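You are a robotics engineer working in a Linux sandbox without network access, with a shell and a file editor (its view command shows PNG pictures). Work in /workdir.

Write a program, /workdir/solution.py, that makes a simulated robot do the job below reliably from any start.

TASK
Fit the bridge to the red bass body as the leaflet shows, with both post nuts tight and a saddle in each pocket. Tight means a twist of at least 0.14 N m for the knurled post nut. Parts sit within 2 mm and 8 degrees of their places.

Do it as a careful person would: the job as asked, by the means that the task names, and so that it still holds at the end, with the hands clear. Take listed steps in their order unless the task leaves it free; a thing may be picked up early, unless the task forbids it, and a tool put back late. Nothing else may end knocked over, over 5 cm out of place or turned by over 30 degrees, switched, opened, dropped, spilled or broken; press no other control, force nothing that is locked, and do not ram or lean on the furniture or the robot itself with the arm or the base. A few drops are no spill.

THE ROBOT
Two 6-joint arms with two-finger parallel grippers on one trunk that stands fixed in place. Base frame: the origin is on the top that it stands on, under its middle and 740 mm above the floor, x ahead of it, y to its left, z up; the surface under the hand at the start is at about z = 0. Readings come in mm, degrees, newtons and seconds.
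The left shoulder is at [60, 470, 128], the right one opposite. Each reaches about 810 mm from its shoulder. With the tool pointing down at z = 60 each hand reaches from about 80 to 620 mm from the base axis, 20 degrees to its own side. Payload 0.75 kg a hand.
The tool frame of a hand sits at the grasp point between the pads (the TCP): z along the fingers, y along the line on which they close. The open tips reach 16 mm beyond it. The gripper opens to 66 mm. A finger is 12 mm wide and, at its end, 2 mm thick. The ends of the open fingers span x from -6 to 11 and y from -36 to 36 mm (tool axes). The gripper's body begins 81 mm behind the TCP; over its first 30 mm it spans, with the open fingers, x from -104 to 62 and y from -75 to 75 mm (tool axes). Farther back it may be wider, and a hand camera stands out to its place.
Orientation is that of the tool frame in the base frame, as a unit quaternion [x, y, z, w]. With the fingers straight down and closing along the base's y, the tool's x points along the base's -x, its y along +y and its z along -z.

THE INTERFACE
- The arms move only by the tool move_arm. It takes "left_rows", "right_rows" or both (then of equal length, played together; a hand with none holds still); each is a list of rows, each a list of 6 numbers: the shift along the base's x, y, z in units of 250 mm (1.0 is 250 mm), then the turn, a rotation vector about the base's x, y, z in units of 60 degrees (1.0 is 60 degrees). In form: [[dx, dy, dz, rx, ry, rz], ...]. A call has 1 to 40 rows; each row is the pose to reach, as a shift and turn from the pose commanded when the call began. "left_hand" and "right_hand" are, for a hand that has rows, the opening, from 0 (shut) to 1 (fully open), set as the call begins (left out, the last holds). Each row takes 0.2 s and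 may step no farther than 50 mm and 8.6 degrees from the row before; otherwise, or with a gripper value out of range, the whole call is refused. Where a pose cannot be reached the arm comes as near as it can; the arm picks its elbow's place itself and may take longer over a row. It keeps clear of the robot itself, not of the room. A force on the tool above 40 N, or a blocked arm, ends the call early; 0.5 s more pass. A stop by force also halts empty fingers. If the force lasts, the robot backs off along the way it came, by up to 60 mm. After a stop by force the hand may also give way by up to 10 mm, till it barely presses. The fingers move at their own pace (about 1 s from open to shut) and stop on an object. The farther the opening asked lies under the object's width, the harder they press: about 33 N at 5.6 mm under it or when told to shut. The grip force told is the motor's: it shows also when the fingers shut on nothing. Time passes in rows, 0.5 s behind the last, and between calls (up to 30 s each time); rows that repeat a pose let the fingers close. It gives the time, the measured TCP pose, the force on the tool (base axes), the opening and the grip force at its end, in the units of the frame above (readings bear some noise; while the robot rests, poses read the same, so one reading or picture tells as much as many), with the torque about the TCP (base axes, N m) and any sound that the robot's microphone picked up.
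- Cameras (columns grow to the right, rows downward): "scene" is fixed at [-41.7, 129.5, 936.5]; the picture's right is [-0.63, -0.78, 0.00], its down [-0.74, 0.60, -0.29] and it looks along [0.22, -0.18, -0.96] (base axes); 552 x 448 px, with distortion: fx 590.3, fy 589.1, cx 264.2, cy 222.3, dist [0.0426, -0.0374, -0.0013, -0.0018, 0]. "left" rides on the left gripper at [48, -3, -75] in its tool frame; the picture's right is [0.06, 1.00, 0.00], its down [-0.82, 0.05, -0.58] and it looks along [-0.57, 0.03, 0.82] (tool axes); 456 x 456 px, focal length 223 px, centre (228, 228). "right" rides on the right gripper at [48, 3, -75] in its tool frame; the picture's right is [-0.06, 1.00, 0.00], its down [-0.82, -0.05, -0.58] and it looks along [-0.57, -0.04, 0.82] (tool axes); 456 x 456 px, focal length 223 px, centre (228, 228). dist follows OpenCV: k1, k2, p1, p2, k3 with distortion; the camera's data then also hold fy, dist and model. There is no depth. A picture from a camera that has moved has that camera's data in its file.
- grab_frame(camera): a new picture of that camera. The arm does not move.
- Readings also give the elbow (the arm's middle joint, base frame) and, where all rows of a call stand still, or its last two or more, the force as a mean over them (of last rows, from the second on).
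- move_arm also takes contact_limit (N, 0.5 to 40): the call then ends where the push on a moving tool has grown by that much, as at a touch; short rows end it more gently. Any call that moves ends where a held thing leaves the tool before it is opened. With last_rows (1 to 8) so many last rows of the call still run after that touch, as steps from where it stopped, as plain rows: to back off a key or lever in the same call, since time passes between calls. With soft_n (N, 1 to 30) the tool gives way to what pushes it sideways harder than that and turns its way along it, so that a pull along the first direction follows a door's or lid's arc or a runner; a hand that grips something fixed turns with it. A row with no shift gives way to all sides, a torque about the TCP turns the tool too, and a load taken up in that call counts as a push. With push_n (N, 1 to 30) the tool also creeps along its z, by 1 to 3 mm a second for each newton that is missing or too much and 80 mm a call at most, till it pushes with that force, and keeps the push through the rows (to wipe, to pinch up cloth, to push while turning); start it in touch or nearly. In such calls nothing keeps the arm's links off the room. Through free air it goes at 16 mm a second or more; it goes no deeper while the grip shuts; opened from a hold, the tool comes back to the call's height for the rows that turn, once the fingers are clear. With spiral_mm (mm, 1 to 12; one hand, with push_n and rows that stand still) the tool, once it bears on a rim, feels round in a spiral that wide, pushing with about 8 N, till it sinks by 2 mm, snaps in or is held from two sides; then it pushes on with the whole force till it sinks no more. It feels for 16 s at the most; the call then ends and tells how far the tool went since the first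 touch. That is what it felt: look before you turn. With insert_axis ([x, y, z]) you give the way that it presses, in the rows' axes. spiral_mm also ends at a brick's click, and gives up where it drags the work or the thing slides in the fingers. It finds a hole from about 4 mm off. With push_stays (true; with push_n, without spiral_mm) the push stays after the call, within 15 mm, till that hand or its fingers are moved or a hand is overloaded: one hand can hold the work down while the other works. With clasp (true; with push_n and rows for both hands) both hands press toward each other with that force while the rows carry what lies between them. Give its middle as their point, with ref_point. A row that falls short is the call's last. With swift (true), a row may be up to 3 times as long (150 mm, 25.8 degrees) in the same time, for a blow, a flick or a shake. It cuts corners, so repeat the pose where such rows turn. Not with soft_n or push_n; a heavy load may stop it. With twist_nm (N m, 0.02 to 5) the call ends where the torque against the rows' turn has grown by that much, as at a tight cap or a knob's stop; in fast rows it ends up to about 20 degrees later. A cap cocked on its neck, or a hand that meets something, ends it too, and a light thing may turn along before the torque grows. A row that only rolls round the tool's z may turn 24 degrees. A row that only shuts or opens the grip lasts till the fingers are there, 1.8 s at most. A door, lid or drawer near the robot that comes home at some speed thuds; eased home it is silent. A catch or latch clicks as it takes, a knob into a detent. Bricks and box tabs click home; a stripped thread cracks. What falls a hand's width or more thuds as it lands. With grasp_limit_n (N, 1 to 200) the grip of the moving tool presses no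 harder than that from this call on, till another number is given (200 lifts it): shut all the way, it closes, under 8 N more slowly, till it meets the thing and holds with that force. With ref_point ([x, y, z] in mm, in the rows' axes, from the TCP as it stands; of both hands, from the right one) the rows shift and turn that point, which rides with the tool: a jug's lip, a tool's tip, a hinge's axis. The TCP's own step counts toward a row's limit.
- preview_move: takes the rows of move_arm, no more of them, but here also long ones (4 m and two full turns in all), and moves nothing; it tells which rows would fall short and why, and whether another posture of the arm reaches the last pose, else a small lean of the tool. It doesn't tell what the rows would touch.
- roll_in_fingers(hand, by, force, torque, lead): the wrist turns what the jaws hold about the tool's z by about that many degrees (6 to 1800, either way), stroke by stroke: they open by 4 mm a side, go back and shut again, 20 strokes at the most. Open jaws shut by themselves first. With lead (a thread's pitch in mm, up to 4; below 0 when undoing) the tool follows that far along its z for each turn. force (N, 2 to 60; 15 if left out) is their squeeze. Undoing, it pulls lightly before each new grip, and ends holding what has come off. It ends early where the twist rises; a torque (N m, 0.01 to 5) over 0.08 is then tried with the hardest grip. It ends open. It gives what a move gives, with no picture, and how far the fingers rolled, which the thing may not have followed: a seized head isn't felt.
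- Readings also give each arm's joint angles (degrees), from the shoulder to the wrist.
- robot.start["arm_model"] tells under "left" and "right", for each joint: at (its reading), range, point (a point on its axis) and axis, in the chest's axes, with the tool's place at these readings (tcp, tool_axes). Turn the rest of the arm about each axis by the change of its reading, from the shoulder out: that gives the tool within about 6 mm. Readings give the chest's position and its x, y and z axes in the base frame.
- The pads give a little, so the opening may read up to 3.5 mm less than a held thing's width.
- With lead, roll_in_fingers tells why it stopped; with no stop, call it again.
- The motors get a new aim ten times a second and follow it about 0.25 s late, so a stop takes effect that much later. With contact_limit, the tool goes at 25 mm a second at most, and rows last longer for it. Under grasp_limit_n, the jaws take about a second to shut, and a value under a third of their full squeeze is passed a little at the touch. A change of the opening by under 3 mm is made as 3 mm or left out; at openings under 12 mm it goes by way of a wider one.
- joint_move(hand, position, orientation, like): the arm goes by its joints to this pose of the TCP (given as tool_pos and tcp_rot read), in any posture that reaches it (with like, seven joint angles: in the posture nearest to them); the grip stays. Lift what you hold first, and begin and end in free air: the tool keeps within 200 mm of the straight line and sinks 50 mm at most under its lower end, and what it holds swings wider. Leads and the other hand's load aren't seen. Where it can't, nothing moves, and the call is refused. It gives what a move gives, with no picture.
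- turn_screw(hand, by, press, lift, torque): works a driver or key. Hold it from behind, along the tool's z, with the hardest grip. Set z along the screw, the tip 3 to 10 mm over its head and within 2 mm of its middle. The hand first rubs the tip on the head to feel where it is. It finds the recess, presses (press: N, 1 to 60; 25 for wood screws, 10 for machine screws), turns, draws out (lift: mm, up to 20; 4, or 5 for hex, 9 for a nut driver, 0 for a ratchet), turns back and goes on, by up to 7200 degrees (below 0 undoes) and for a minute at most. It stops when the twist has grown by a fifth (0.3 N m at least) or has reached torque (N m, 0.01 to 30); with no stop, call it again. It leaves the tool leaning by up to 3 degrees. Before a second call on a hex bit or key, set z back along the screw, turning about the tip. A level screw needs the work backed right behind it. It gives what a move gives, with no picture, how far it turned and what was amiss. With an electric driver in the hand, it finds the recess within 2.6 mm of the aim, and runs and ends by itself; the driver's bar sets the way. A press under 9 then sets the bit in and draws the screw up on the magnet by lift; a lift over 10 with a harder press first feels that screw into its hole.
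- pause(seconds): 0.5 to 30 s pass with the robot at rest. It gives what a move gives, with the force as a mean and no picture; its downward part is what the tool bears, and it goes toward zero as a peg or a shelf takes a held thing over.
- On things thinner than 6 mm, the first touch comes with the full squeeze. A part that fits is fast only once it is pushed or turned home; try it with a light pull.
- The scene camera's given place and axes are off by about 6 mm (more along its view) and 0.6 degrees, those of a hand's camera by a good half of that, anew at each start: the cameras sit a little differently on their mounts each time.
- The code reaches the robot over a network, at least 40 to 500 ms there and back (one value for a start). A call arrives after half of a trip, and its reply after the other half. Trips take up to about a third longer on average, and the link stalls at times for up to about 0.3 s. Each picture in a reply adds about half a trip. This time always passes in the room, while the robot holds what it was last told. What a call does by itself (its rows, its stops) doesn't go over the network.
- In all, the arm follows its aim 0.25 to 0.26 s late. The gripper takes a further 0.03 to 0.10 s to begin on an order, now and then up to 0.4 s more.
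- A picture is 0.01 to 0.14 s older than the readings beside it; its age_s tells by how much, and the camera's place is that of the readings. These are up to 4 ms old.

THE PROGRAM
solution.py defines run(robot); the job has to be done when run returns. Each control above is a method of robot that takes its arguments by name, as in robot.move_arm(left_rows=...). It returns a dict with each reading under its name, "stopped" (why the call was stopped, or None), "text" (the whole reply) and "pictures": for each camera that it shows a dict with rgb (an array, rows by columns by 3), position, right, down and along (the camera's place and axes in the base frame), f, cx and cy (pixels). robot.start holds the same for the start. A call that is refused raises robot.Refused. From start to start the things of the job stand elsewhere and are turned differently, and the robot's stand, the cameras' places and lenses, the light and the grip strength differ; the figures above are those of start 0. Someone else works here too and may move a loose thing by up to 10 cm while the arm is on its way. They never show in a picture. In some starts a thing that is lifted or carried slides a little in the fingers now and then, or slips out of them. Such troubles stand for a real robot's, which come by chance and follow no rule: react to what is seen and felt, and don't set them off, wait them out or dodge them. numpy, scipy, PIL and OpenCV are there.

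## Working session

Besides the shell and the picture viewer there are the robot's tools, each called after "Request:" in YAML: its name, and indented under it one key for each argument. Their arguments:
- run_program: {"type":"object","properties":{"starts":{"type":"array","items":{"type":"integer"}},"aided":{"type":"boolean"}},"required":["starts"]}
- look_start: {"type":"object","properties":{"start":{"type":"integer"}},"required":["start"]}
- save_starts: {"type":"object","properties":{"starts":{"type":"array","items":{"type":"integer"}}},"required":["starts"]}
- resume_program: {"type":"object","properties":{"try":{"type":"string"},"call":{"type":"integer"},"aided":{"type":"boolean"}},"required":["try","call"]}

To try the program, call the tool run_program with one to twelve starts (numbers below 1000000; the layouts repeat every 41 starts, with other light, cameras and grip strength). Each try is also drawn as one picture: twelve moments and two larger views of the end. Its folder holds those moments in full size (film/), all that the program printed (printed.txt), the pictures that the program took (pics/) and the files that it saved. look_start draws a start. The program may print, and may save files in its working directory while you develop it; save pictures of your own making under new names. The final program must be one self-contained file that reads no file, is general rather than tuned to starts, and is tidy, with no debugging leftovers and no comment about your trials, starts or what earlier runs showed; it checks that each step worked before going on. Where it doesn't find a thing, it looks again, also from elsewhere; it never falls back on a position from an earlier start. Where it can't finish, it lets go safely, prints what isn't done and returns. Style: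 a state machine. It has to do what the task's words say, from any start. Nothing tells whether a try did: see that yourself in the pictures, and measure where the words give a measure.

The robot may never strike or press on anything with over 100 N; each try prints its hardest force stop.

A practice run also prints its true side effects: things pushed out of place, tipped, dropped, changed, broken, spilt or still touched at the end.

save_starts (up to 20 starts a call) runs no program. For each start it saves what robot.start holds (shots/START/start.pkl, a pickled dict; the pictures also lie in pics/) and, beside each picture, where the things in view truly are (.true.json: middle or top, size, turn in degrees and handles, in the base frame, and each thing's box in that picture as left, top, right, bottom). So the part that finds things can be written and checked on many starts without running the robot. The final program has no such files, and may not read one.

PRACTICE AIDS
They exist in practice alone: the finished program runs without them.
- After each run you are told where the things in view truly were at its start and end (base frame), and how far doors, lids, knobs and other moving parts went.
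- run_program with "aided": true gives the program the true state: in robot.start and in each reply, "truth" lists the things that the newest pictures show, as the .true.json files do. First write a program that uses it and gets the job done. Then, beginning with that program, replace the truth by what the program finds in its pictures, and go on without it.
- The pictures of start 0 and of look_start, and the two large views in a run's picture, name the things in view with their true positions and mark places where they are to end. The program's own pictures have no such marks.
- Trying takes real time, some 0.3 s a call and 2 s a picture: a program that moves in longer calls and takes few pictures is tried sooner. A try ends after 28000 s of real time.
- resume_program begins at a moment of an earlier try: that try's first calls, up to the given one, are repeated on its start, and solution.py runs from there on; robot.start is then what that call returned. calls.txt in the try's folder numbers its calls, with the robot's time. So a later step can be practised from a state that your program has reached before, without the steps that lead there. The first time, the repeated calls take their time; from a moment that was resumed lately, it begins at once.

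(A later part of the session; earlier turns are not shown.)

```bash
cd /workdir && cat src/1_geometry.py src/3_arm.py
```

```text
"""Fits the bridge to the bass body: the bar onto the posts, both nuts tight, four saddles in.

Lengths are in mm and angles in degrees.  A pose is a 4 x 4 matrix; a twist is a shift followed
by a rotation vector, both in the base's axes.  The arms' readings are some degrees off, so each
arm is calibrated from its own pictures, and every grasp and fit is steered by the hand's camera.
"""
from collections import Counter, namedtuple
from itertools import islice, product

import cv2
import numpy as np
from scipy import ndimage
from scipy.spatial.transform import Rotation


class Setback(Exception):
    """A step did not work; the state machine decides how to go on."""


# ------------------------------------------------------------------ poses

def pose(position=(0, 0, 0), axes=np.eye(3)):
    T = np.eye(4)
    T[:3, :3], T[:3, 3] = axes, position
    return T


def rotation(vector):
    return cv2.Rodrigues(np.radians(np.asarray(vector, float)))[0]


def turn(x=0., y=0., z=0.):
    return pose(axes=rotation([x, y, z]))


def shift(x=0., y=0., z=0.):
    return pose([x, y, z])


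def lying(x, y, yaw):
    """The pose of a thing that stands on the table."""
    return shift(x, y) @ turn(z=yaw)


def flattened(T):
    return lying(*T[:2, 3], yaw_of(T))


def inverse(T):
    return pose(-T[:3, :3].T @ T[:3, 3], T[:3, :3].T)


def moved(T, twist):
    return pose(T[:3, 3] + twist[:3], rotation(twist[3:]) @ T[:3, :3])


def backed(T, distance):
    return T @ shift(z=-distance)


def between(A, B):
    """The twist that takes pose B to pose A."""
    spin = Rotation.from_matrix(A[:3, :3] @ B[:3, :3].T).as_rotvec(degrees=True)
    return np.r_[A[:3, 3] - B[:3, 3], spin]


def placed(T, points):
    return np.asarray(points) @ T[:3, :3].T + T[:3, 3]


def yaw_of(T):
    return np.degrees(np.arctan2(T[1, 0], T[0, 0]))


def tilt_of(T):
    return np.degrees(np.arccos(np.clip(T[2, 2], -1, 1)))


def wrapped(angle, period=360):
    return (angle + period / 2) % period - period / 2


def norm(v):
    return np.linalg.norm(v, axis=-1)


def nearest_rotation(columns):
    u, _, v = np.linalg.svd(np.array(columns, float).T)
    return u @ v


DOWN = turn(y=180)


# ------------------------------------------------------------------ the arms

ROW_UNITS = np.array([250] * 3 + [60] * 3)
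FULL_OPENING = 66.
HOVER = 40.                                 # how far the tool stands back before and after its work
# how far each joint's aim may be off before it moves; the elbow shakes against the shoulder to keep the tool calm
SHAKE = np.array([0.2, 0.8, -0.4, 0.4, 0.45, 0.4])
FINGERTIPS = shift(z=TIP)


class Arm:
    """One arm with its hand camera.

    `joints` are the angles as read, `aim` those at which it would rest without friction.  `errors`
    holds the joints' offsets, the shoulder's shift and a twist of the camera about the fingertips.
    """

    def __init__(self, robot, side):
        self.robot, self.side = robot, side
        model, picture = robot.start['arm_model'][side], robot.start['pictures'][side]
        used = [i for i, (low, high) in enumerate(model['range']) if high > low]
        chest = np.array(robot.start['chest position'])
        self.home, self.limits = np.array(model['at'])[used], np.array(model['range'])[used]
        self.pivots, self.axes = np.array(model['point'])[used] + chest, np.array(model['axis'])[used]
        self.axes /= norm(self.axes)[:, None]
        self.home_pose = pose(chest + model['tcp'], nearest_rotation(model['tool_axes']))
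        self.shoulder = self.pivots[1]
        self.span = norm(np.diff(self.pivots[[1, 2, 4]], axis=0)).sum()
        self.wrist = placed(inverse(self.home_pose), self.pivots[4])
        self.clockwise = np.sign(self.axes[5] @ self.home_pose[:3, 2])
        self.errors, self.balance = np.zeros(15), np.ones(3, np.float32)
        self.joints = self.home
        self.take(robot.start)
        self.aim, self.trim = self.joints, np.zeros(6)
        self.commanded = self.command(self.aim)
        camera = pose(picture['position'], nearest_rotation([picture[key] for key in ('right', 'down', 'along')]))
        self.first_mount = inverse(self.chain(self.joints)[0]) @ camera

    # kinematics

    def chain(self, q):
        """The tool's pose and each joint's axis and pivot at the angles q."""
        R, t, axes, pivots = np.eye(3), np.zeros(3), [], []
        for axis, pivot, angle in zip(self.axes, self.pivots, q - self.home):
            axes.append(R @ axis)
            pivots.append(R @ pivot + t)
            R = R @ rotation(axis * angle)
            t = pivots[-1] - R @ pivot
        return pose(t, R) @ self.home_pose, np.array(axes), np.array(pivots)

    @staticmethod
    def twists(axes, pivots, point):
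        """The twist at a point for one degree about each axis, as columns."""
        return np.vstack([np.radians(np.cross(axes, point - pivots)).T, axes.T])

    def converge(self, T, q):
        for _ in range(40):
            reached, axes, pivots = self.chain(q)
            miss = between(T, reached)
            if np.abs(miss).max() < 1e-3:
                break
            J = self.twists(axes, pivots, reached[:3, 3])
            step = np.linalg.solve(J.T @ J + 1e-4 * np.eye(6), J.T @ miss)
            q = q + step * min(1, 15 / np.abs(step[:5]).max())
        return q, np.abs(miss).max() < 0.01

    def true_pose(self, q):
        return shift(*self.errors[6:9]) @ self.chain(q + self.errors[:6])[0]

    @property
    def tool(self):
        return self.true_pose(self.joints)

    @property
    def mount(self):
        return moved(FINGERTIPS, self.errors[9:]) @ inverse(FINGERTIPS) @ self.first_mount

    def stretch(self, T):
        """How far short of a straight arm the tool's pose T is."""
        return self.span - norm(placed(T, self.wrist) - self.errors[6:9] - self.shoulder)

    def scatter(self, T):
        """How much less exactly than elsewhere the tool finds the height of T, with the arm nearly straight."""
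        return np.interp(self.stretch(T), [10, 30], [4, 0])

    def in_reach(self, T):
        """T, leant about the fingertips as far as it takes to reach it."""
        axis = np.cross(T[:3, 3] - self.shoulder, [0, 0, 1])
        for lean in np.arange(0, 12, 0.25):
            leant = moved(T @ FINGERTIPS, np.r_[0, 0, 0, lean * axis / norm(axis)]) @ inverse(FINGERTIPS)
            if self.stretch(leant) > 9:
                break
        return leant

    def solve(self, T, near=None):
        """The joint angles that truly put the tool at T, or None."""
        if not 4 < self.stretch(T) < 400:
            return None
        seed = (self.home if near is None else near).copy()
        if near is None:
            was, now = (p[:2] - self.shoulder[:2] for p in (self.pivots[4], placed(T, self.wrist)))
            seed[0] += self.axes[0, 2] * np.degrees(np.arctan2(was[0] * now[1] - was[1] * now[0], was @ now))
        q, reached = self.converge(shift(*-self.errors[6:9]) @ T, seed + self.errors[:6])
        q = q - self.errors[:6]
        if near is None:
            q = wrapped(q)
        within = (q > self.limits[:, 0] + 2).all() and (q < self.limits[:, 1] - 2).all()
        return q if reached and within and abs(q[3]) < 75 and q[4] > 15 else None

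    def can_work_at(self, T):
        """Whether the tool reaches T with some roll to spare, and can back away from there."""
        q = self.solve(T)
        return q is not None and abs(q[5]) < 160 and self.solve(self.in_reach(backed(T, HOVER)), q) is not None

    def sag(self, q):
        """How far the joints give under the arm's weight."""
        T, axes, pivots = self.chain(q)
        elbow, wrist, tool = (np.cross(axes, p - pivots)[:, 2] / -1000 for p in (pivots[2], pivots[4], T[:3, 3]))
        return np.array([0, 2.5 * elbow[1] - 0.8 * wrist[1] + 2.1 * tool[1], 3 * wrist[2] - 1.5 * tool[2],
                         3.5 * tool[3], 3.5 * tool[4], 0])

    def command(self, q):
        """The pose to command so that the arm rests at the angles q."""
        return self.chain(q - self.sag(q) + self.trim)[0]

    # talking to the robot

    def take(self, reply):
        self.reply = reply
        axes = Rotation.from_quat(reply[self.side + '_tcp_rot']).as_matrix()
        seed = np.delete(reply[self.side + '_joint angles'], 2)
        self.joints = self.converge(pose(reply[self.side + '_tool_pos'], axes), seed)[0]
        self.opening = reply[self.side + '_width']
        return reply

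    def look(self):
        picture = self.robot.grab_frame(camera=self.side)['pictures'][self.side]
        DBG.look(self)  #dbg
        return View(picture, self)

    def play(self, aims, opening=None, **options):
        """Moves through these aims.  Returns why the robot stopped early, or None."""
        if opening is not None:
            options[self.side + '_hand'] = opening / FULL_OPENING
        for first in range(0, len(aims), 40):
            batch = aims[first:first + 40]
            rows = [(between(self.command(q), self.commanded) / ROW_UNITS).tolist() for q in batch]
            reply = self.take(self.robot.move_arm(**{self.side + '_rows': rows}, **options))
            self.aim = self.joints if reply['stopped'] else batch[-1]
            self.commanded = self.command(self.aim)
            if reply['stopped']:
                return reply['stopped']
        return None

    def follow(self, aims, **options):
        stopped = self.play(aims, **options)
        if stopped:
            raise Setback(f'the {self.side} arm: {stopped}')

    # motions

    def sweep(self, start, goal, pace=1.):
        """Aims on the straight way in joint space."""
        fine = start + np.linspace(0, 1, 9)[:, None] * (goal - start)
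        poses = [self.chain(q)[0] for q in fine]
        steps = np.array([between(A, B) for A, B in zip(poses[1:], poses)])
        count = int(np.ceil(8 * max(norm(steps[:, :3]).max() / 30, norm(steps[:, 3:]).max() / 7, 1e-3) / pace))
        return list(start + np.linspace(0, 1, count + 1)[1:, None] * (goal - start))

    def line(self, T, step=6.):
        """Aims on the straight way of the tool to T."""
        start, q, aims = self.true_pose(self.aim), self.aim, []
        way = between(T, start)
        count = int(np.ceil(max(norm(way[:3]) / step, norm(way[3:]) / 4, 1e-3)))
        for share in np.linspace(0, 1, count + 1)[1:]:
            q = self.solve(moved(start, share * way), q)
            if q is None:
                raise Setback('a pose is out of reach')
            aims.append(q)
        return aims

    def settle(self, aims, rows=26, lead=True, trust=1., **options):
        """Follows the aims and ends with a fading shake, so that friction leaves no joint behind."""
        swing = norm((self.chain(aims[-1] + SHAKE)[0] - self.chain(aims[-1] - SHAKE)[0])[:3, 3])
        size = np.r_[np.full(len(aims), 1.2 if lead else 0), np.linspace(min(1.8, 48 / swing), 0, rows)]
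        aims = list(aims) + [aims[-1]] * rows
        self.follow([q + SHAKE * s * (-1) ** i for i, (q, s) in enumerate(zip(aims, size))], **options)
        DBG.landing(self)  #dbg
        learnt = trust * (not self.blocked) * (self.joints - self.aim)
        self.aim, self.trim = self.aim + learnt, self.trim - learnt

    @property
    def blocked(self):
        return self.reply[self.side + '_wrist_force'][2] > 8

    def glide(self, T, **options):
        self.settle(self.line(T), **options)

    def miss(self, T):
        """The twist from the tool to T, in the tool's axes."""
        return between(inverse(self.tool) @ T, np.eye(4))

    def land(self, T, tolerance, tries=8):
        """Glides to T until the readings put the tool there.  The tolerance grows with each try."""
        for attempt in range(tries):
            misses = [between(inverse(tool) @ T, np.eye(4)) for tool in (self.tool, self.true_pose(self.aim))]
            if (np.abs(misses) < (0.88 + 0.12 * attempt) * np.array(tolerance)).all():
                break
            self.glide(T, trust=0.4)
            DBG.note('  land', self.miss(T), np.array(self.reply[self.side + '_wrist_force']))  #dbg
            if self.blocked:
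                break

    @property
    def rolled(self):
        return self.clockwise * self.aim[5]

    def roll(self, angle, step=20., **options):
        """Turns the last joint to this angle, counted clockwise."""
        goal = np.r_[self.aim[:5], self.clockwise * angle]
        count = int(np.ceil(abs(angle - self.rolled) / step + 1e-6))
        return self.play(list(np.linspace(self.aim, goal, count + 1)[1:]) + [goal] * 2, **options)

    def nudge(self):
        """Rolls the wrist on by a small step.  Returns the twist that it then exerts, its own friction included."""
        self.roll(self.rolled + 3, 1.5)
        return -self.chain(self.joints)[0][:3, 2] @ self.reply[self.side + '_wrist_torque']

    def set_fingers(self, opening, **options):
        self.play([self.aim] * 5, opening, **options)
```

```bash
cd /workdir && cat src/4_world.py src/5_cell.py
```

```text
# ------------------------------------------------------------------ what is known of the table

class Thing:
    """The body or a loose part.

    A `doubtful` part may have toppled; `tried` are the tool's poses in which taking it came to nothing.
    """

    def __init__(self, kind, X, doubtful=False):
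        self.kind, self.pose, self.doubtful, self.tried = kind, X, doubtful, []

    @property
    def middle(self):
        return middle_of(self.kind, self.pose)


Sighting = namedtuple('Sighting', 'arm joints thing local root')
ARM_DOUBT = np.array([2, 1, 1, 5, 2, 4] + [2, 2, 2] + [0.15, 0.15, 0.4, 0.25, 0.25, 0.25])
SIGHTING_DOUBT = np.array([0.3, 0.3, 0.3, 0.12, 0.12, 0.12])
PLANAR = [0, 1, 5]                          # the parts of a twist that leave a thing flat on the table


class Calibration:
    """Finds both arms' errors, and the things' poses, that explain all sightings best."""

    def __init__(self, arms):
        self.arms, self.sightings = arms, []

    def add(self, view, thing, X, root):
        self.sightings.append(Sighting(view.arm, view.joints, thing, inverse(view.pose) @ X, root))

    def add_pose(self, view, thing, fit):
        far = max(1, norm(fit.pose[:3, 3] - view.pose[:3, 3]) / 200)
        covariance = fit.covariance + np.diag((far * SIGHTING_DOUBT) ** 2)
        self.add(view, thing, fit.pose, np.linalg.inv(np.linalg.cholesky(covariance)))

    def add_bearing(self, view, thing, X, doubt):
        across = np.linalg.svd((placed(X, [0, 0, 7]) - view.pose[:3, 3])[None])[2][1:]
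        self.add(view, thing, X, np.c_[across / doubt, np.zeros((2, 3))])

    def solve(self):
        things = list(dict.fromkeys(sighting.thing for sighting in self.sightings))
        for rounds_left in range(4, -1, -1):
            stiffness = np.r_[np.tile(ARM_DOUBT ** -2, 2), np.full(3 * len(things), 1e-4)]
            matrix = np.diag(stiffness)
            pull = -stiffness * np.r_[self.arms[0].errors, self.arms[1].errors, np.zeros(3 * len(things))]
            for sighting in self.sightings:
                miss, slopes = self.linearise(sighting)
                index = np.r_[15 * self.arms.index(sighting.arm) + np.arange(15),
                              30 + 3 * things.index(sighting.thing) + np.arange(3)]
                weight = 1 / (1 + miss @ miss / (16 * 6 ** rounds_left))
                matrix[np.ix_(index, index)] += weight * slopes.T @ slopes
                pull[index] -= weight * slopes.T @ miss
            step = np.linalg.solve(matrix, pull)
            for arm, change in zip(self.arms, step[:30].reshape(2, 15)):
                arm.errors = arm.errors + change
            for thing, (x, y, yaw) in zip(things, step[30:].reshape(-1, 3)):
                thing.pose = moved(thing.pose, np.array([x, y, 0, 0, 0, yaw]))

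    @staticmethod
    def linearise(sighting):
        arm = sighting.arm
        tool, axes, pivots = arm.chain(sighting.joints + arm.errors[:6])
        seen = tool @ arm.mount @ sighting.local
        slopes = np.c_[arm.twists(axes, pivots, seen[:3, 3]), np.eye(6)[:, :3],
                       np.vstack([tool[:3, :3], np.zeros((3, 3))]),
                       arm.twists(tool[:3, :3].T, (tool @ FINGERTIPS)[:3, 3], seen[:3, 3]), -np.eye(6)[:, PLANAR]]
        miss = between(shift(*arm.errors[6:9]) @ seen, sighting.thing.pose)
        return sighting.root @ miss, sighting.root @ slopes


def hand_hull(opening):
    """Spheres (x, y, z, radius in the tool frame) that stand for the fingers, the gripper and the wrist."""
    back = np.array([0, 6, 12, 22, 36, 50, 65, 80.])
    fingers = [[x, side * (opening / 2 + y), TIP - b, 0] for b in back for side in (1, -1)
               for x in (-1.4 - 0.36 * b, 3.5, 8.5 + 0.2 * b) for y in (0.1 * b, 1.7 + 0.44 * b)]
    gripper = [[x, y, z, 0] for x in np.linspace(-104, 62, 6) for y in np.linspace(-75, 75, 5) for z in (-81, -111)]
    return np.array(fingers + gripper + [[55, 0, -85, 25], [0, 0, -150, 50], [0, 0, -200, 50]])


def part_hull(kind):
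    if kind == 'bar':
        return np.array([[x, y, 4, 7] for x in np.linspace(-56, 56, 11) for y in (-7, 7)])
    return np.array([[0, 0, 7, 10.]])


class Terrain:
    """Distances to all that stands on the table: a grid from where the pictures show no bare table, and boxes
    (middle and half size in the body's frame) for the pickups, the posts and the fitted parts.
    """

    CELL = 4.
    CORNER = np.array([-100., -480., 0.])
    CELLS = np.stack(np.mgrid[:200, :240, :1], axis=-1)[:, :, 0] * CELL + CORNER

    def __init__(self):
        self.bare, self.built = np.zeros(self.CELLS.shape[:2], bool), False
        self.height = self.distance = self.boxes = self.frame = None

    def add(self, view, clear):
        near = norm(self.CELLS - view.pose[:3, 3]) < 2.1 * view.pose[2, 3]
        self.bare |= view.lookup(clear, view.project(self.CELLS)) & near

    def build(self, body, slots):
        cells, self.frame = self.CELLS, inverse(body)
        taken = ndimage.maximum_filter(ndimage.minimum_filter(~self.bare, 3), 3)
        x, y, _ = np.moveaxis(placed(self.frame, cells), 2, 0)
        outline = np.round(16 * (placed(body, OUTLINE) - self.CORNER)[:, 1::-1] / self.CELL).astype(np.int32)
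        on_body = cv2.fillPoly(np.zeros(taken.shape, np.uint8), [outline], 1, shift=4) > 0
        tall = ~ndimage.binary_opening(self.bare, np.ones((3, 3))) & ((np.abs(x) > 156) | (np.abs(y + 130) > 225))
        tall = ndimage.maximum_filter(ndimage.minimum_filter(tall, 27), 27)
        tall |= np.maximum.accumulate(tall & (cells[..., 0] > body[0, 3] + 120), axis=0)
        run = np.cumsum(tall, axis=0)
        run -= np.maximum.accumulate(np.where(tall, 0, run), axis=0)
        height = self.height = np.where(on_body, BODY_TOP, 28. * taken)
        height[tall] = np.minimum(265, 10 + 2.05 * self.CELL * run[tall])       # a leaflet leans back
        height[norm(cells) < 50] = 40
        height[norm(cells) < 28] = 400                                          # the robot's own mast
        solid = np.arange(72) * self.CELL + 1 < height[..., None]
        distance = ndimage.distance_transform_edt(~solid) - ndimage.distance_transform_edt(solid)
        self.distance, self.built = (self.CELL * (distance - 0.5 * np.sign(distance))).astype(np.float32), True
        boxes = [(0, row, 0, 47, 20, POLES[0, 2]) for row in POLES[::4, 1]]
        boxes += [(post, 0, 0, *half) for post in POSTS for half in ((9, 9, WHEEL_TOP), (3, 3, POST_TOP))]
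        boxes += [(*slot.pose[:2, 3], 0, *CORNERS[slot.kind].max(axis=0) + [0, 0, slot.pose[2, 3]])
                  for slot in slots if slot.filled]
        self.boxes = np.array(boxes)
        for middle_x, middle_y, _, half_x, half_y, top in boxes:
            inside = (np.abs(x - middle_x) < half_x) & (np.abs(y - middle_y) < half_y)
            height[inside] = np.maximum(height[inside], top)

    def around(self, point, radius):
        """The points of the surface within this distance of a point, seen from above."""
        near = norm((self.CELLS - point)[..., :2]) < radius
        return np.c_[self.CELLS[near][:, :2], self.height[near]]

    def gaps(self, spheres, parts=()):
        """For each of these spheres, the gap to the terrain or to the parts."""
        points = spheres[:, :3]
        gaps = ndimage.map_coordinates(self.distance, (points - self.CORNER).T / self.CELL, order=1, mode='nearest')
        low = points[:, 2] < 110
        beyond = np.abs(placed(self.frame, points[low])[:, None] - self.boxes[:, :3]) - self.boxes[:, 3:]
        others = np.vstack([carried(part.pose, part_hull(part.kind)) for part in parts] + [np.zeros((0, 4))])
        to_boxes = norm(np.maximum(beyond, 0)) + np.minimum(beyond.max(axis=2), 0)
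        to_parts = norm(points[low, None] - others[:, :3]) - others[:, 3]
        gaps[low] = np.c_[gaps[low], to_boxes, to_parts].min(axis=1)
        return gaps - spheres[:, 3]


def carried(T, spheres):
    return np.c_[placed(T, spheres[:, :3]), spheres[:, 3]]


def crowding(gap, wanted=9.):
    """The cost of coming this near to something."""
    return max(0, wanted - gap) + 5 * max(0, 2 - gap)



# ------------------------------------------------------------------ moving, seeing and planning

# width between the pads, opening on the way down, the tips' height, the part's middle along the tool's x
Grip = namedtuple('Grip', 'width opening height along')
GRIPS = {'bar': Grip(28, 44, 1.8, 3.), 'nut': Grip(17, 33, 1.8, 0.5), 'saddle': Grip(12, 28, 5.2, 2.5)}
SPINS = {'bar': 180, 'nut': 30, 'saddle': 90}               # between the ways of closing the fingers on a part
LEANS = (0, 6, -6, 12, -12, 18, -18, 25, -25, 32, -32, 40, -40)
WIDE = 33.                                                  # an opening that goes round a nut or saddle any way
BRIDGE_EDGES = np.vstack([BODY_EDGES, bar_outline(WHEEL_TOP + BAR_TOP)])
SEAT_EDGES = np.vstack([bar_outline(), POCKET_EDGES]) + np.eye(12)[2] * WHEEL_TOP
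# grip: the tool's pose in the part's frame; across: the part's axis between the pads; direct: it can be fitted so
Plan = namedtuple('Plan', 'cost gap arm grip across direct')


def grip_pose(kind, lean):
    """The tool's pose in the frame of a part that stands upright."""
    grip = GRIPS[kind]
    middle = grip.along if lean == 0 else 3.5
    height = max(grip.height, 1.2 + 5.5 * abs(np.sin(np.radians(lean))))
    return shift(z=height + 2.5) @ turn(y=lean) @ DOWN @ shift(-middle, 0, 2.5 - TIP)


class Slot:
    """A part's place, in the body's frame.  A nut is `started` once it hangs on its thread."""

    def __init__(self, kind, x, y, z):
        self.kind, self.pose = kind, shift(x, y, z)
        self.reset()

    def reset(self):
        self.started, self.filled, self.strokes, self.twists = False, False, 0, []


class Cell:
    """The robot and what it knows of the table.

    `parts` are the loose parts, `part` is the one in work, `held` its pose in the tool's frame while it is
    held.  `mirages` are places where something proved not to be a part.
    """

    def __init__(self, robot):
        self.robot = robot
        self.left, self.right = self.arms = [Arm(robot, side) for side in ('left', 'right')]
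        self.arm = self.fitter = self.right
        self.calibration = Calibration(self.arms)
        self.body = self.part = self.plan = self.held = self.slot = None
        self.terrain, self.parts, self.mirages = Terrain(), [], []
        self.slots = [Slot('bar', 0, 0, WHEEL_TOP)] + [Slot('nut', x, 0, WHEEL_TOP + BAR_TOP) for x in POSTS]
        self.slots += [Slot('saddle', x, y, WHEEL_TOP + BAR_TOP - POCKET_DEPTH) for x, y in POCKETS[::-1]]

    # ---- getting about

    def hull(self, arm):
        spheres = hand_hull(arm.opening)
        if self.held is not None and self.plan.arm is arm:
            spheres = np.vstack([spheres, carried(self.held, part_hull(self.part.kind))])
        return spheres

    def gap(self, T, hull, parts=()):
        return self.terrain.gaps(carried(T, hull), parts).min() if self.terrain.built else 99.

    def drawn_in(self, arm, q, height, radius):
        """Joint angles like q, with the tool at least this high and at most this far from the shoulder."""
        T = arm.true_pose(q)
        outward = (T[:3, 3] - arm.shoulder) * [1, 1, 0]
        for pull in range(int(max(0, norm(outward) - radius)), 300, 15):
            via = arm.solve(shift(*-pull * outward[:2] / norm(outward), max(0, height - T[2, 3])) @ T, q)
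            if via is not None:
                return via
        return q

    def route(self, arm, goal):
        """Aims that lead to the goal, as clear of everything as can be."""
        hull, routes = self.hull(arm), []
        for rank, (height, radius) in enumerate([(0, 999), (110, 999), (140, 520), (190, 440), (250, 360), (320, 330)]):
            for ends in ((0, 1), (0,), (1,))[:3 if rank else 1]:
                stops = [arm.aim] + [self.drawn_in(arm, (arm.aim, goal)[end], height, radius) for end in ends] + [goal]
                aims = [q for a, b in zip(stops, stops[1:]) if norm(a - b) > 0.01 for q in arm.sweep(a, b)] or [goal]
                poses = [arm.true_pose(q) for q in [arm.aim] + aims]
                poses += [moved(A, between(B, A) / 2) for A, B in zip(poses, poses[1:])]
                gaps = [min(self.gap(T, hull), T[2, 3] - TIP - 10) for T in poses]
                allowed = min(20, gaps[0] - 1, gaps[len(aims)] - 1)
                if min(gaps) >= allowed:
                    return aims
                routes.append((allowed - min(gaps), len(routes), aims))
        DBG.note('tight route', round(min(routes)[0], 1), round(allowed, 1))  #dbg
        return min(routes)[2]

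    def travel(self, arm, T, rows=12, opening=None):
        """Takes the tool to T through free air, and lets it settle there."""
        goal = arm.solve(T)
        if goal is None:
            raise Setback('a pose is out of reach')
        for other in self.arms:
            if other is not arm:
                self.park(other)
        self.arm = arm
        arm.settle(self.route(arm, goal), rows, lead=False, trust=0.3, opening=opening)

    def park(self, arm):
        rest = shift(320, np.sign(arm.shoulder[1]) * 400, 290) @ DOWN
        if norm(arm.tool[:3, 3] - rest[:3, 3]) > 60:
            self.arm = arm
            arm.follow(self.route(arm, arm.solve(rest)))

    def viewpoint(self, arm, target, distances, heading, ahead):
        """A reachable pose, clear of everything, from which the camera sees the target above the fingers; or None."""
        outward = np.degrees(np.arctan2(*(target - arm.shoulder)[1::-1]))
        for distance, lean in product(distances, (0, 12, -12, 24, 36)):
            attitude = turn(z=outward + heading) @ turn(y=-lean) @ DOWN
            ray = (attitude @ turn(y=-ahead))[:3, 2]
            T = shift(*target - distance * ray - attitude[:3, :3] @ arm.mount[:3, 3]) @ attitude
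            clear = self.gap(T, hand_hull(FULL_OPENING)) > 25 and T[2, 3] > (60 if self.terrain.built else 170)
            if clear and arm.stretch(T) > 12 and arm.solve(T) is not None:
                return T
        return None

    # ---- seeing

    @staticmethod
    def find_fingers(views):
        """Sets the camera's place on the gripper from the open fingers' outline in these pictures."""
        edges, arm, mounts = finger_edges(FULL_OPENING), views[0].arm, []
        for view in views:
            view.refresh()
            view.hidden[:] = False
            fit = max((fit_edges(view, lambda eye: edges, view.tool, [5, 5, 5, .02, .02, .02], view.tool @ shift(x, y),
                                 (8, 5, 3, 2, 1.5, 1.5)) for x in (-6, -2, 2, 6) for y in (-4, 0, 4)),
                      key=lambda fit: fit.matched)
            DBG.note('fingers', arm.side, fit.matched, round(fit.share, 2), between(fit.pose, view.tool)[:3])  #dbg
            mounts.append((fit.share, between(inverse(fit.pose) @ view.pose, arm.mount)[:3]))
        best = max(share for share, _ in mounts)
< truncated lines 292-313 >
... in self.slots[first:]:
            if slot.filled:
                view.cover(placed(site @ slot.pose, CORNERS[slot.kind]))

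    def sight_parts(self, view):
        """Pairs the parts in a picture with the known ones, however far off the arm reads, and calibrates by them."""
        view.refresh()
        self.cover_fitted(view, self.body.pose)
        found = find_parts(view)[0]
        pairs = [(part, X) for kind, X in found for part in self.parts
                 if part.kind == kind and norm((part.pose - X)[:2, 3]) < 50]
        offsets = np.array([(part.pose - X)[:2, 3] for part, X in pairs] + [np.zeros(2)])
        agree = norm(offsets[:, None] - offsets[:-1]) < 13
        best = np.argmax(agree.sum(axis=1) - norm(offsets) / 25)
        pairs = [pair for pair, agrees in zip(pairs, agree[best]) if agrees]
        for kind, X in found:
            if not any(X is other for _, other in pairs):
                self.parts.append(Thing(kind, shift(*offsets[best]) @ X))
                pairs.append((self.parts[-1], X))
        for part, X in pairs:
            self.calibration.add_bearing(view, part, X, 3. if part.kind == 'bar' else 1.5)
        self.calibration.solve()

    def notice(self, view):
        """Brings the loose parts and the terrain up to date.  Returns the parts in the picture with their poses."""
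        view.refresh()
        self.cover_fitted(view, self.body.pose)
        found, clear = find_parts(view)
        self.terrain.add(view, clear)
        table, around = view.colours().table, np.r_[[[0, 0, 0]], circle([0, 0, 0], 9, ANY, 8)[:, :3]]
        self.parts = [part for part in self.parts if norm(part.middle - view.pose[:3, 3]) > 1.5 * view.pose[2, 3]
                      or not view.lookup(table, view.project(part.middle + around)).all()]
        view.refresh()
        return [(self.known(kind, X), X) for kind, X in found]

    def known(self, kind, X):
        """The loose part at X, which is entered in the list if it is new."""
        for part in self.parts:
            if part.kind == kind and norm(part.middle - middle_of(kind, X)) < 18:
                return part
        DBG.note('new', kind, X[:3, 3])  #dbg
        self.parts.append(Thing(kind, X))
        return self.parts[-1]

    def levels(self, kind, point):
        """The heights on which a part that shows at this point may lie."""
        return np.unique(self.terrain.around(point, 40 if kind == 'bar' else 9)[:, 2].clip(0, POST_TOP))

    def rummage(self, view, kind, point):
        """Looks round a point for a fallen part, also on the body and the bridge, and enters it in the list."""
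        view.refresh()
        self.cover_fitted(view, self.body.pose, 1)
        known = [part.middle for part in self.parts] + self.mirages
        spots = self.terrain.around(point, 130)
        spots = np.vstack([spots + [offset, offset, 7] for offset in (0, 2)])
        for spot in likely_spots(view, kind, spots[spots[:, 2] < 80]):
            pixel = view.project(spot[:3, 3])
            if all(norm(view.on_level(pixel, middle[2]) - middle) > 13 for middle in known):
                fit = max(fallen_fits(view, kind, spot, self.levels(kind, spot[:3, 3])),
                          key=lambda fit: credit(view, kind, fit))
                DBG.note('rummage', kind, fit.matched, round(credit(view, kind, fit), 2), between(fit.pose, np.eye(4)))  #dbg
                DBG.show(view, fit, 'rummage')  #dbg
                if credit(view, kind, fit) > (0.5 if kind == 'saddle' else 0.7):
                    self.parts.append(Thing(kind, fit.pose, doubtful=True))
                    return

    def judge(self, views):
        """How well these pictures bear out the likeliest pose of the part in work, and that pose."""
        kind, middle = self.part.kind, self.part.middle
        guesses, near = [self.part.pose], middle + np.mgrid[-14:15:2, -14:15:2, :1].reshape(3, -1).T
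        for view in views:
            view.refresh()
            self.cover_fitted(view, self.body.pose, 1)
            for spot in islice(likely_spots(view, kind, near), 1):
                fits = fallen_fits(view, kind, spot, self.levels(kind, middle))
                guesses += [fit.pose for fit in sorted(fits, key=lambda fit: -credit(view, kind, fit))[:5]]
        verdicts = sorted((fit_in_all(views, kind, X) for X in guesses), key=lambda verdict: -verdict[0])
        DBG.note('judge', [(round(float(s), 2), int(tilt_of(X)), int(X[2, 0] * 90), int(middle_of(kind, X)[2])) for s, X in verdicts[:9]], between(verdicts[0][1], np.eye(4)), DBG.truth(self))  #dbg
        return verdicts[0]

    def enter(self, part, X):
        """Enters a part in the list at the pose X, in place of any double."""
        part.pose = X @ FLIPPED if part.kind == 'nut' and X[:3, 2] @ part.pose[:3, 2] < 0 else X
        self.parts = [other for other in self.others(part)
                      if other.kind != part.kind or norm(other.middle - part.middle) > 10] + [part]

    def resight(self, view, afresh=False):
        """Measures the part in work anew; afresh, also a little way off and turned any way round."""
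        part, kind = self.part, self.part.kind
        seen = [X for known, X in self.notice(view) if known.kind == kind and norm(known.middle - part.middle) < 25]
        flat = lies_flat(kind, part.pose)
        spread = [4, 4, 1.2, 0.5, 0.5, 15] if flat else [4, 4, 2, 3, 3, 5]
        if kind == 'nut' and abs(part.pose[2, 2]) > 0.7:
            spread[5] = 0.01
        self.cover_fitted(view, self.body.pose, 1)
        fits = [fit_edges(view, EDGES[kind], part.pose, spread, shift(z=z) @ part.pose) for z in (0, 2.5, -2.5)]
        if afresh and tilt_of(part.pose) < 3:
            fits += [search_edges(view, kind, [X @ turn(z=yaw) for yaw in RESTS[kind][0][1]], spread)
                     for X in [part.pose] + seen]
        elif afresh:
            fits.append(search_edges(view, kind, [part.pose], spread))
        fit = max(fits, key=quality)
        DBG.note('measure', kind, fit.matched, round(fit.share, 2), round(credit(view, kind, fit), 2), between(fit.pose, np.eye(4)), DBG.truth(self) if afresh else '')  #dbg
        DBG.show(view, fit, kind)  #dbg
        score = credit(view, kind, fit) if afresh and not part.tried else fit.share
        if score < (0.55 if afresh else 0.3 if kind == 'nut' else 0.5):
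            raise Setback(f'the {kind} is not as it was')
        change = between(fit.pose, part.pose)
        self.enter(part, fit.pose if afresh or not flat else moved(part.pose, change * [1, 1, 0, 0, 0, 1]))
        return shift(z=fit.pose[2, 3] - part.pose[2, 3]) @ part.pose

    def sight_held(self, view):
        """Measures anew how the part sits in the fingers.  Returns whether the picture shows that clearly."""
        kind, was = self.part.kind, view.tool @ self.held
        if view.opening < GRIPS[kind].width - 4:
            raise Setback(f'the {kind} has slipped out')
        starts = [view.tool @ shift(x, 0, z) @ self.held for x, z in ((0, 0), (2.5, 0), (-2.5, 0), (0, 3), (0, 6))]
        fit = max((fit_edges(view, EDGES[kind], was, [2, 0.4, 1, 1, 3, 1], X, frame=view.tool) for X in starts),
                  key=lambda fit: support(fit) - 0.02 * norm((fit.pose - was)[:3, 3]))
        DBG.note('in hand', fit.matched, round(fit.share, 2), round(credit(view, kind, fit), 2), 'change', between(inverse(view.tool) @ fit.pose, self.held), 'at', (inverse(view.tool) @ fit.pose)[:3, 3], 'width', view.opening)  #dbg
        DBG.show(view, fit, 'held')  #dbg
        clear = support(fit) > 0.5
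        if clear:
            self.held = inverse(view.tool) @ fit.pose
        return clear

    def site(self, view):
        """The body's pose as this picture shows it, by its marks and by the bar once that is on."""
        self.cover_fitted(view, self.body.pose, 1)
        edges, fits = BRIDGE_EDGES if self.slots[0].filled else BODY_EDGES, []
        for x, y in sorted(np.mgrid[-8:9:4, -8:9:4].reshape(2, -1).T.tolist(), key=norm):
            fits.append(fit_edges(view, lambda eye: edges, self.body.pose @ shift(x, y), [3, 3, 0.7, 0.3, 0.3, 1.5],
                                  reaches=(6, 4, 3, 2, 1.5, 1.5)))
            if fits[-1].share > 0.8:
                break
        fit = max(fits, key=lambda fit: fit.matched)
        DBG.note('site', fit.matched, round(fit.share, 2), between(fit.pose, self.body.pose))  #dbg
        DBG.show(view, fit, 'site')  #dbg
        if fit.share < 0.5:
            self.body = None
            raise Setback('the body is not where it was')
        if fit.matched < 25:
            return self.body.pose
        self.body = Thing('body', shift(z=fit.pose[2, 3]) @ flattened(fit.pose))
        if self.slot.kind == 'saddle':
            spread = [0.3, 0.3, 0.1, 0.03, 0.03, 0.3]
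            fit = fit_edges(view, lambda eye: SEAT_EDGES, fit.pose, spread, reaches=(1.5, 1.5))
        return fit.pose

    def sits(self, view, slot):
        """Whether the picture shows the slot's part in its place."""
        view.refresh()
        kind, place = slot.kind, self.site(view) @ slot.pose
        view.refresh()                      # takes the masks off the fitted parts

        def model(eye):
            edges = EDGES[kind](eye)
            return edges[edges[:, 2] > POCKET_DEPTH + 0.5] if kind == 'saddle' else edges

        spread = [0.2, 0.2, 3, 0.1, 0.1, 0.01] if kind == 'nut' else [0.3, 0.3, 3, 1, 1, 1]
        fit = max((fit_edges(view, model, place @ shift(z=z), spread) for z in (0, 3, 6)), key=quality)
        off = between(fit.pose, place)
        DBG.note('fitted', kind, fit.matched, round(fit.share, 2), round(credit(view, kind, fit), 2), off, DBG.truth(self))  #dbg
        DBG.show(view, fit, 'fitted' + kind)  #dbg
        least_support, most_rise = (0.3, 3.5) if kind == 'nut' else (0.6, 1.5)
        return support(fit) > least_support and norm(off[:2]) < 1.5 and off[2] < most_rise and norm(off[3:]) < 4

    # ---- planning

    def others(self, part):
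        return [other for other in self.parts if other is not part]

    def plans(self, part):
        """Ways to take hold of a part."""
        kind, hull, others = part.kind, hand_hull(GRIPS[part.kind].opening), self.others(part)
        for spin in range(0, 360, SPINS[kind]):
            across = rotation([0, 0, spin])[:, 1]
            x, y, slope = part.pose[:3, :3] @ across
            upright = shift(*part.middle) @ turn(z=np.degrees(np.arctan2(-x, y))) @ inverse(MIDDLE[kind])
            for lean, arm in product(LEANS if abs(slope) < 0.5 else (), self.arms):
                low = upright @ grip_pose(kind, lean)
                stretch = min(arm.stretch(low), arm.stretch(backed(low, HOVER)) + 4)
                if stretch < 11:
                    continue
                grip = inverse(part.pose) @ low
                askew = 180 - tilt_of(grip)
                direct = arm is self.fitter and askew < 4 and (kind != 'saddle' or spin % 180 == 0)
                gap = min(self.gap(low, hull, others), self.gap(backed(low, HOVER / 2), hull, others))
                cost = crowding(gap) + 0.02 * max(0, 30 - gap) + 0.15 * abs(lean) + 0.15 * max(0, 20 - stretch)
                cost += 8 * (not direct) + 0.5 * max(0, askew - 55) + 20 * abs(slope)
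                way = between(backed(low, HOVER), arm.tool)
                cost += 0.006 * norm(way[3:]) + 4 * (norm(way[:3]) > 20)
                cost += sum(6 if norm(between(low, T)[3:]) < 15 else 2 for T in part.tried)
                yield Plan(cost, gap, arm, grip, across, direct)

    def best_plan(self, part):
        plans = sorted(self.plans(part), key=lambda plan: plan.cost)
        return next((plan for plan in plans if plan.arm.can_work_at(part.pose @ plan.grip)), None)

    def roomiest_plan(self):
        """The way to take the part in work that leaves the fingers most room, however the part is turned.

        Returns the tool's pose, and a plan with the grip as it would be if the part stood square to the fingers.
        """
        part, options = self.part, []
        hull, others = np.vstack([hand_hull(WIDE), hand_hull(GRIPS[part.kind].width + 4)]), self.others(part)
        for yaw, lean, aside, rise in product(range(0, 360, 15), (0, 15, -15, 30, -30), (0, 3, -3), (-2, 0, 2)):
            grip = shift(aside, 0, rise) @ grip_pose(part.kind, lean)
            T = shift(*part.middle) @ turn(z=yaw_of(self.body.pose) + yaw) @ inverse(MIDDLE[part.kind]) @ grip
            gaps = self.terrain.gaps(carried(shift(z=3) @ T, hull), others)
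            cost = np.square(np.maximum(0, 4 - gaps)).sum() + 0.3 * abs(lean) + abs(aside) + 2 * rise
            cost += sum(8 * (norm(between(T, tried)[3:]) < 20) for tried in part.tried)
            cost += 0.01 * norm(between(T, self.arm.tool)[3:])
            options += [(T, Plan(cost + 30 * (arm is not self.arm), gaps.min(), arm, grip, None, False))
                        for arm in self.arms if arm.stretch(T) > 11 and (T @ FINGERTIPS)[2, 3] > 1]
        for T, plan in sorted(options, key=lambda option: option[1].cost):
            if plan.arm.can_work_at(T):
                DBG.note('roomiest', round(plan.cost, 1), between(inverse(self.body.pose) @ T, DOWN))  #dbg
                return T, plan
        raise Setback(f'the {part.kind} is out of reach')

    def free_spot(self):
        """Where to set the held part down, as near upright as the hand can lean, for the fitting hand to take it."""
        kind, arm, others = self.part.kind, self.plan.arm, self.others(self.part)
        hull, body, spots = hand_hull(GRIPS[kind].opening), part_hull(kind), []
        grips = [turn(z=spin) @ grip_pose(kind, 0) for spin in range(0, 360, 90 if kind == 'nut' else 180)]
        lean = np.degrees(np.arctan2(self.held[0, 2], -self.held[2, 2]))
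        righted = resting(kind, pose(axes=rotation((np.clip(lean, -40, 40) - lean) * self.held[1, :3])))
        for x, y in np.mgrid[100:440:20, -200:240:20].reshape(2, -1).T:
            if self.gap(shift(x, y), part_hull('nut'), others) < 12:
                continue
            for yaw in range(0, 360, 30):
                X = lying(x, y, yaw)
                T = X @ righted @ inverse(self.held)
                cost = 0.01 * norm((X - arm.tool)[:2, 3]) + 0.01 * norm(between(T, arm.tool)[3:])
                cost += crowding(self.gap(X, body, others), 25) / 3 + crowding(self.gap(T, hull, others), 14)
                cost += crowding(arm.stretch(backed(T, HOVER)) - 12, 25) / 4
                cost += min(crowding(self.gap(X @ grip, hull, others), 14) for grip in grips)
                cost += crowding(self.fitter.stretch(backed(X @ grips[0], HOVER)) - 12, 25) / 4
                spots.append((cost, len(spots), X @ righted))
        for cost, _, X in sorted(spots):
            if arm.can_work_at(X @ inverse(self.held)):
                DBG.note('spot', round(cost, 1), between(X, np.eye(4))[PLANAR])  #dbg
                return X
        raise Setback(f'there is no room to set the {kind} down')
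```

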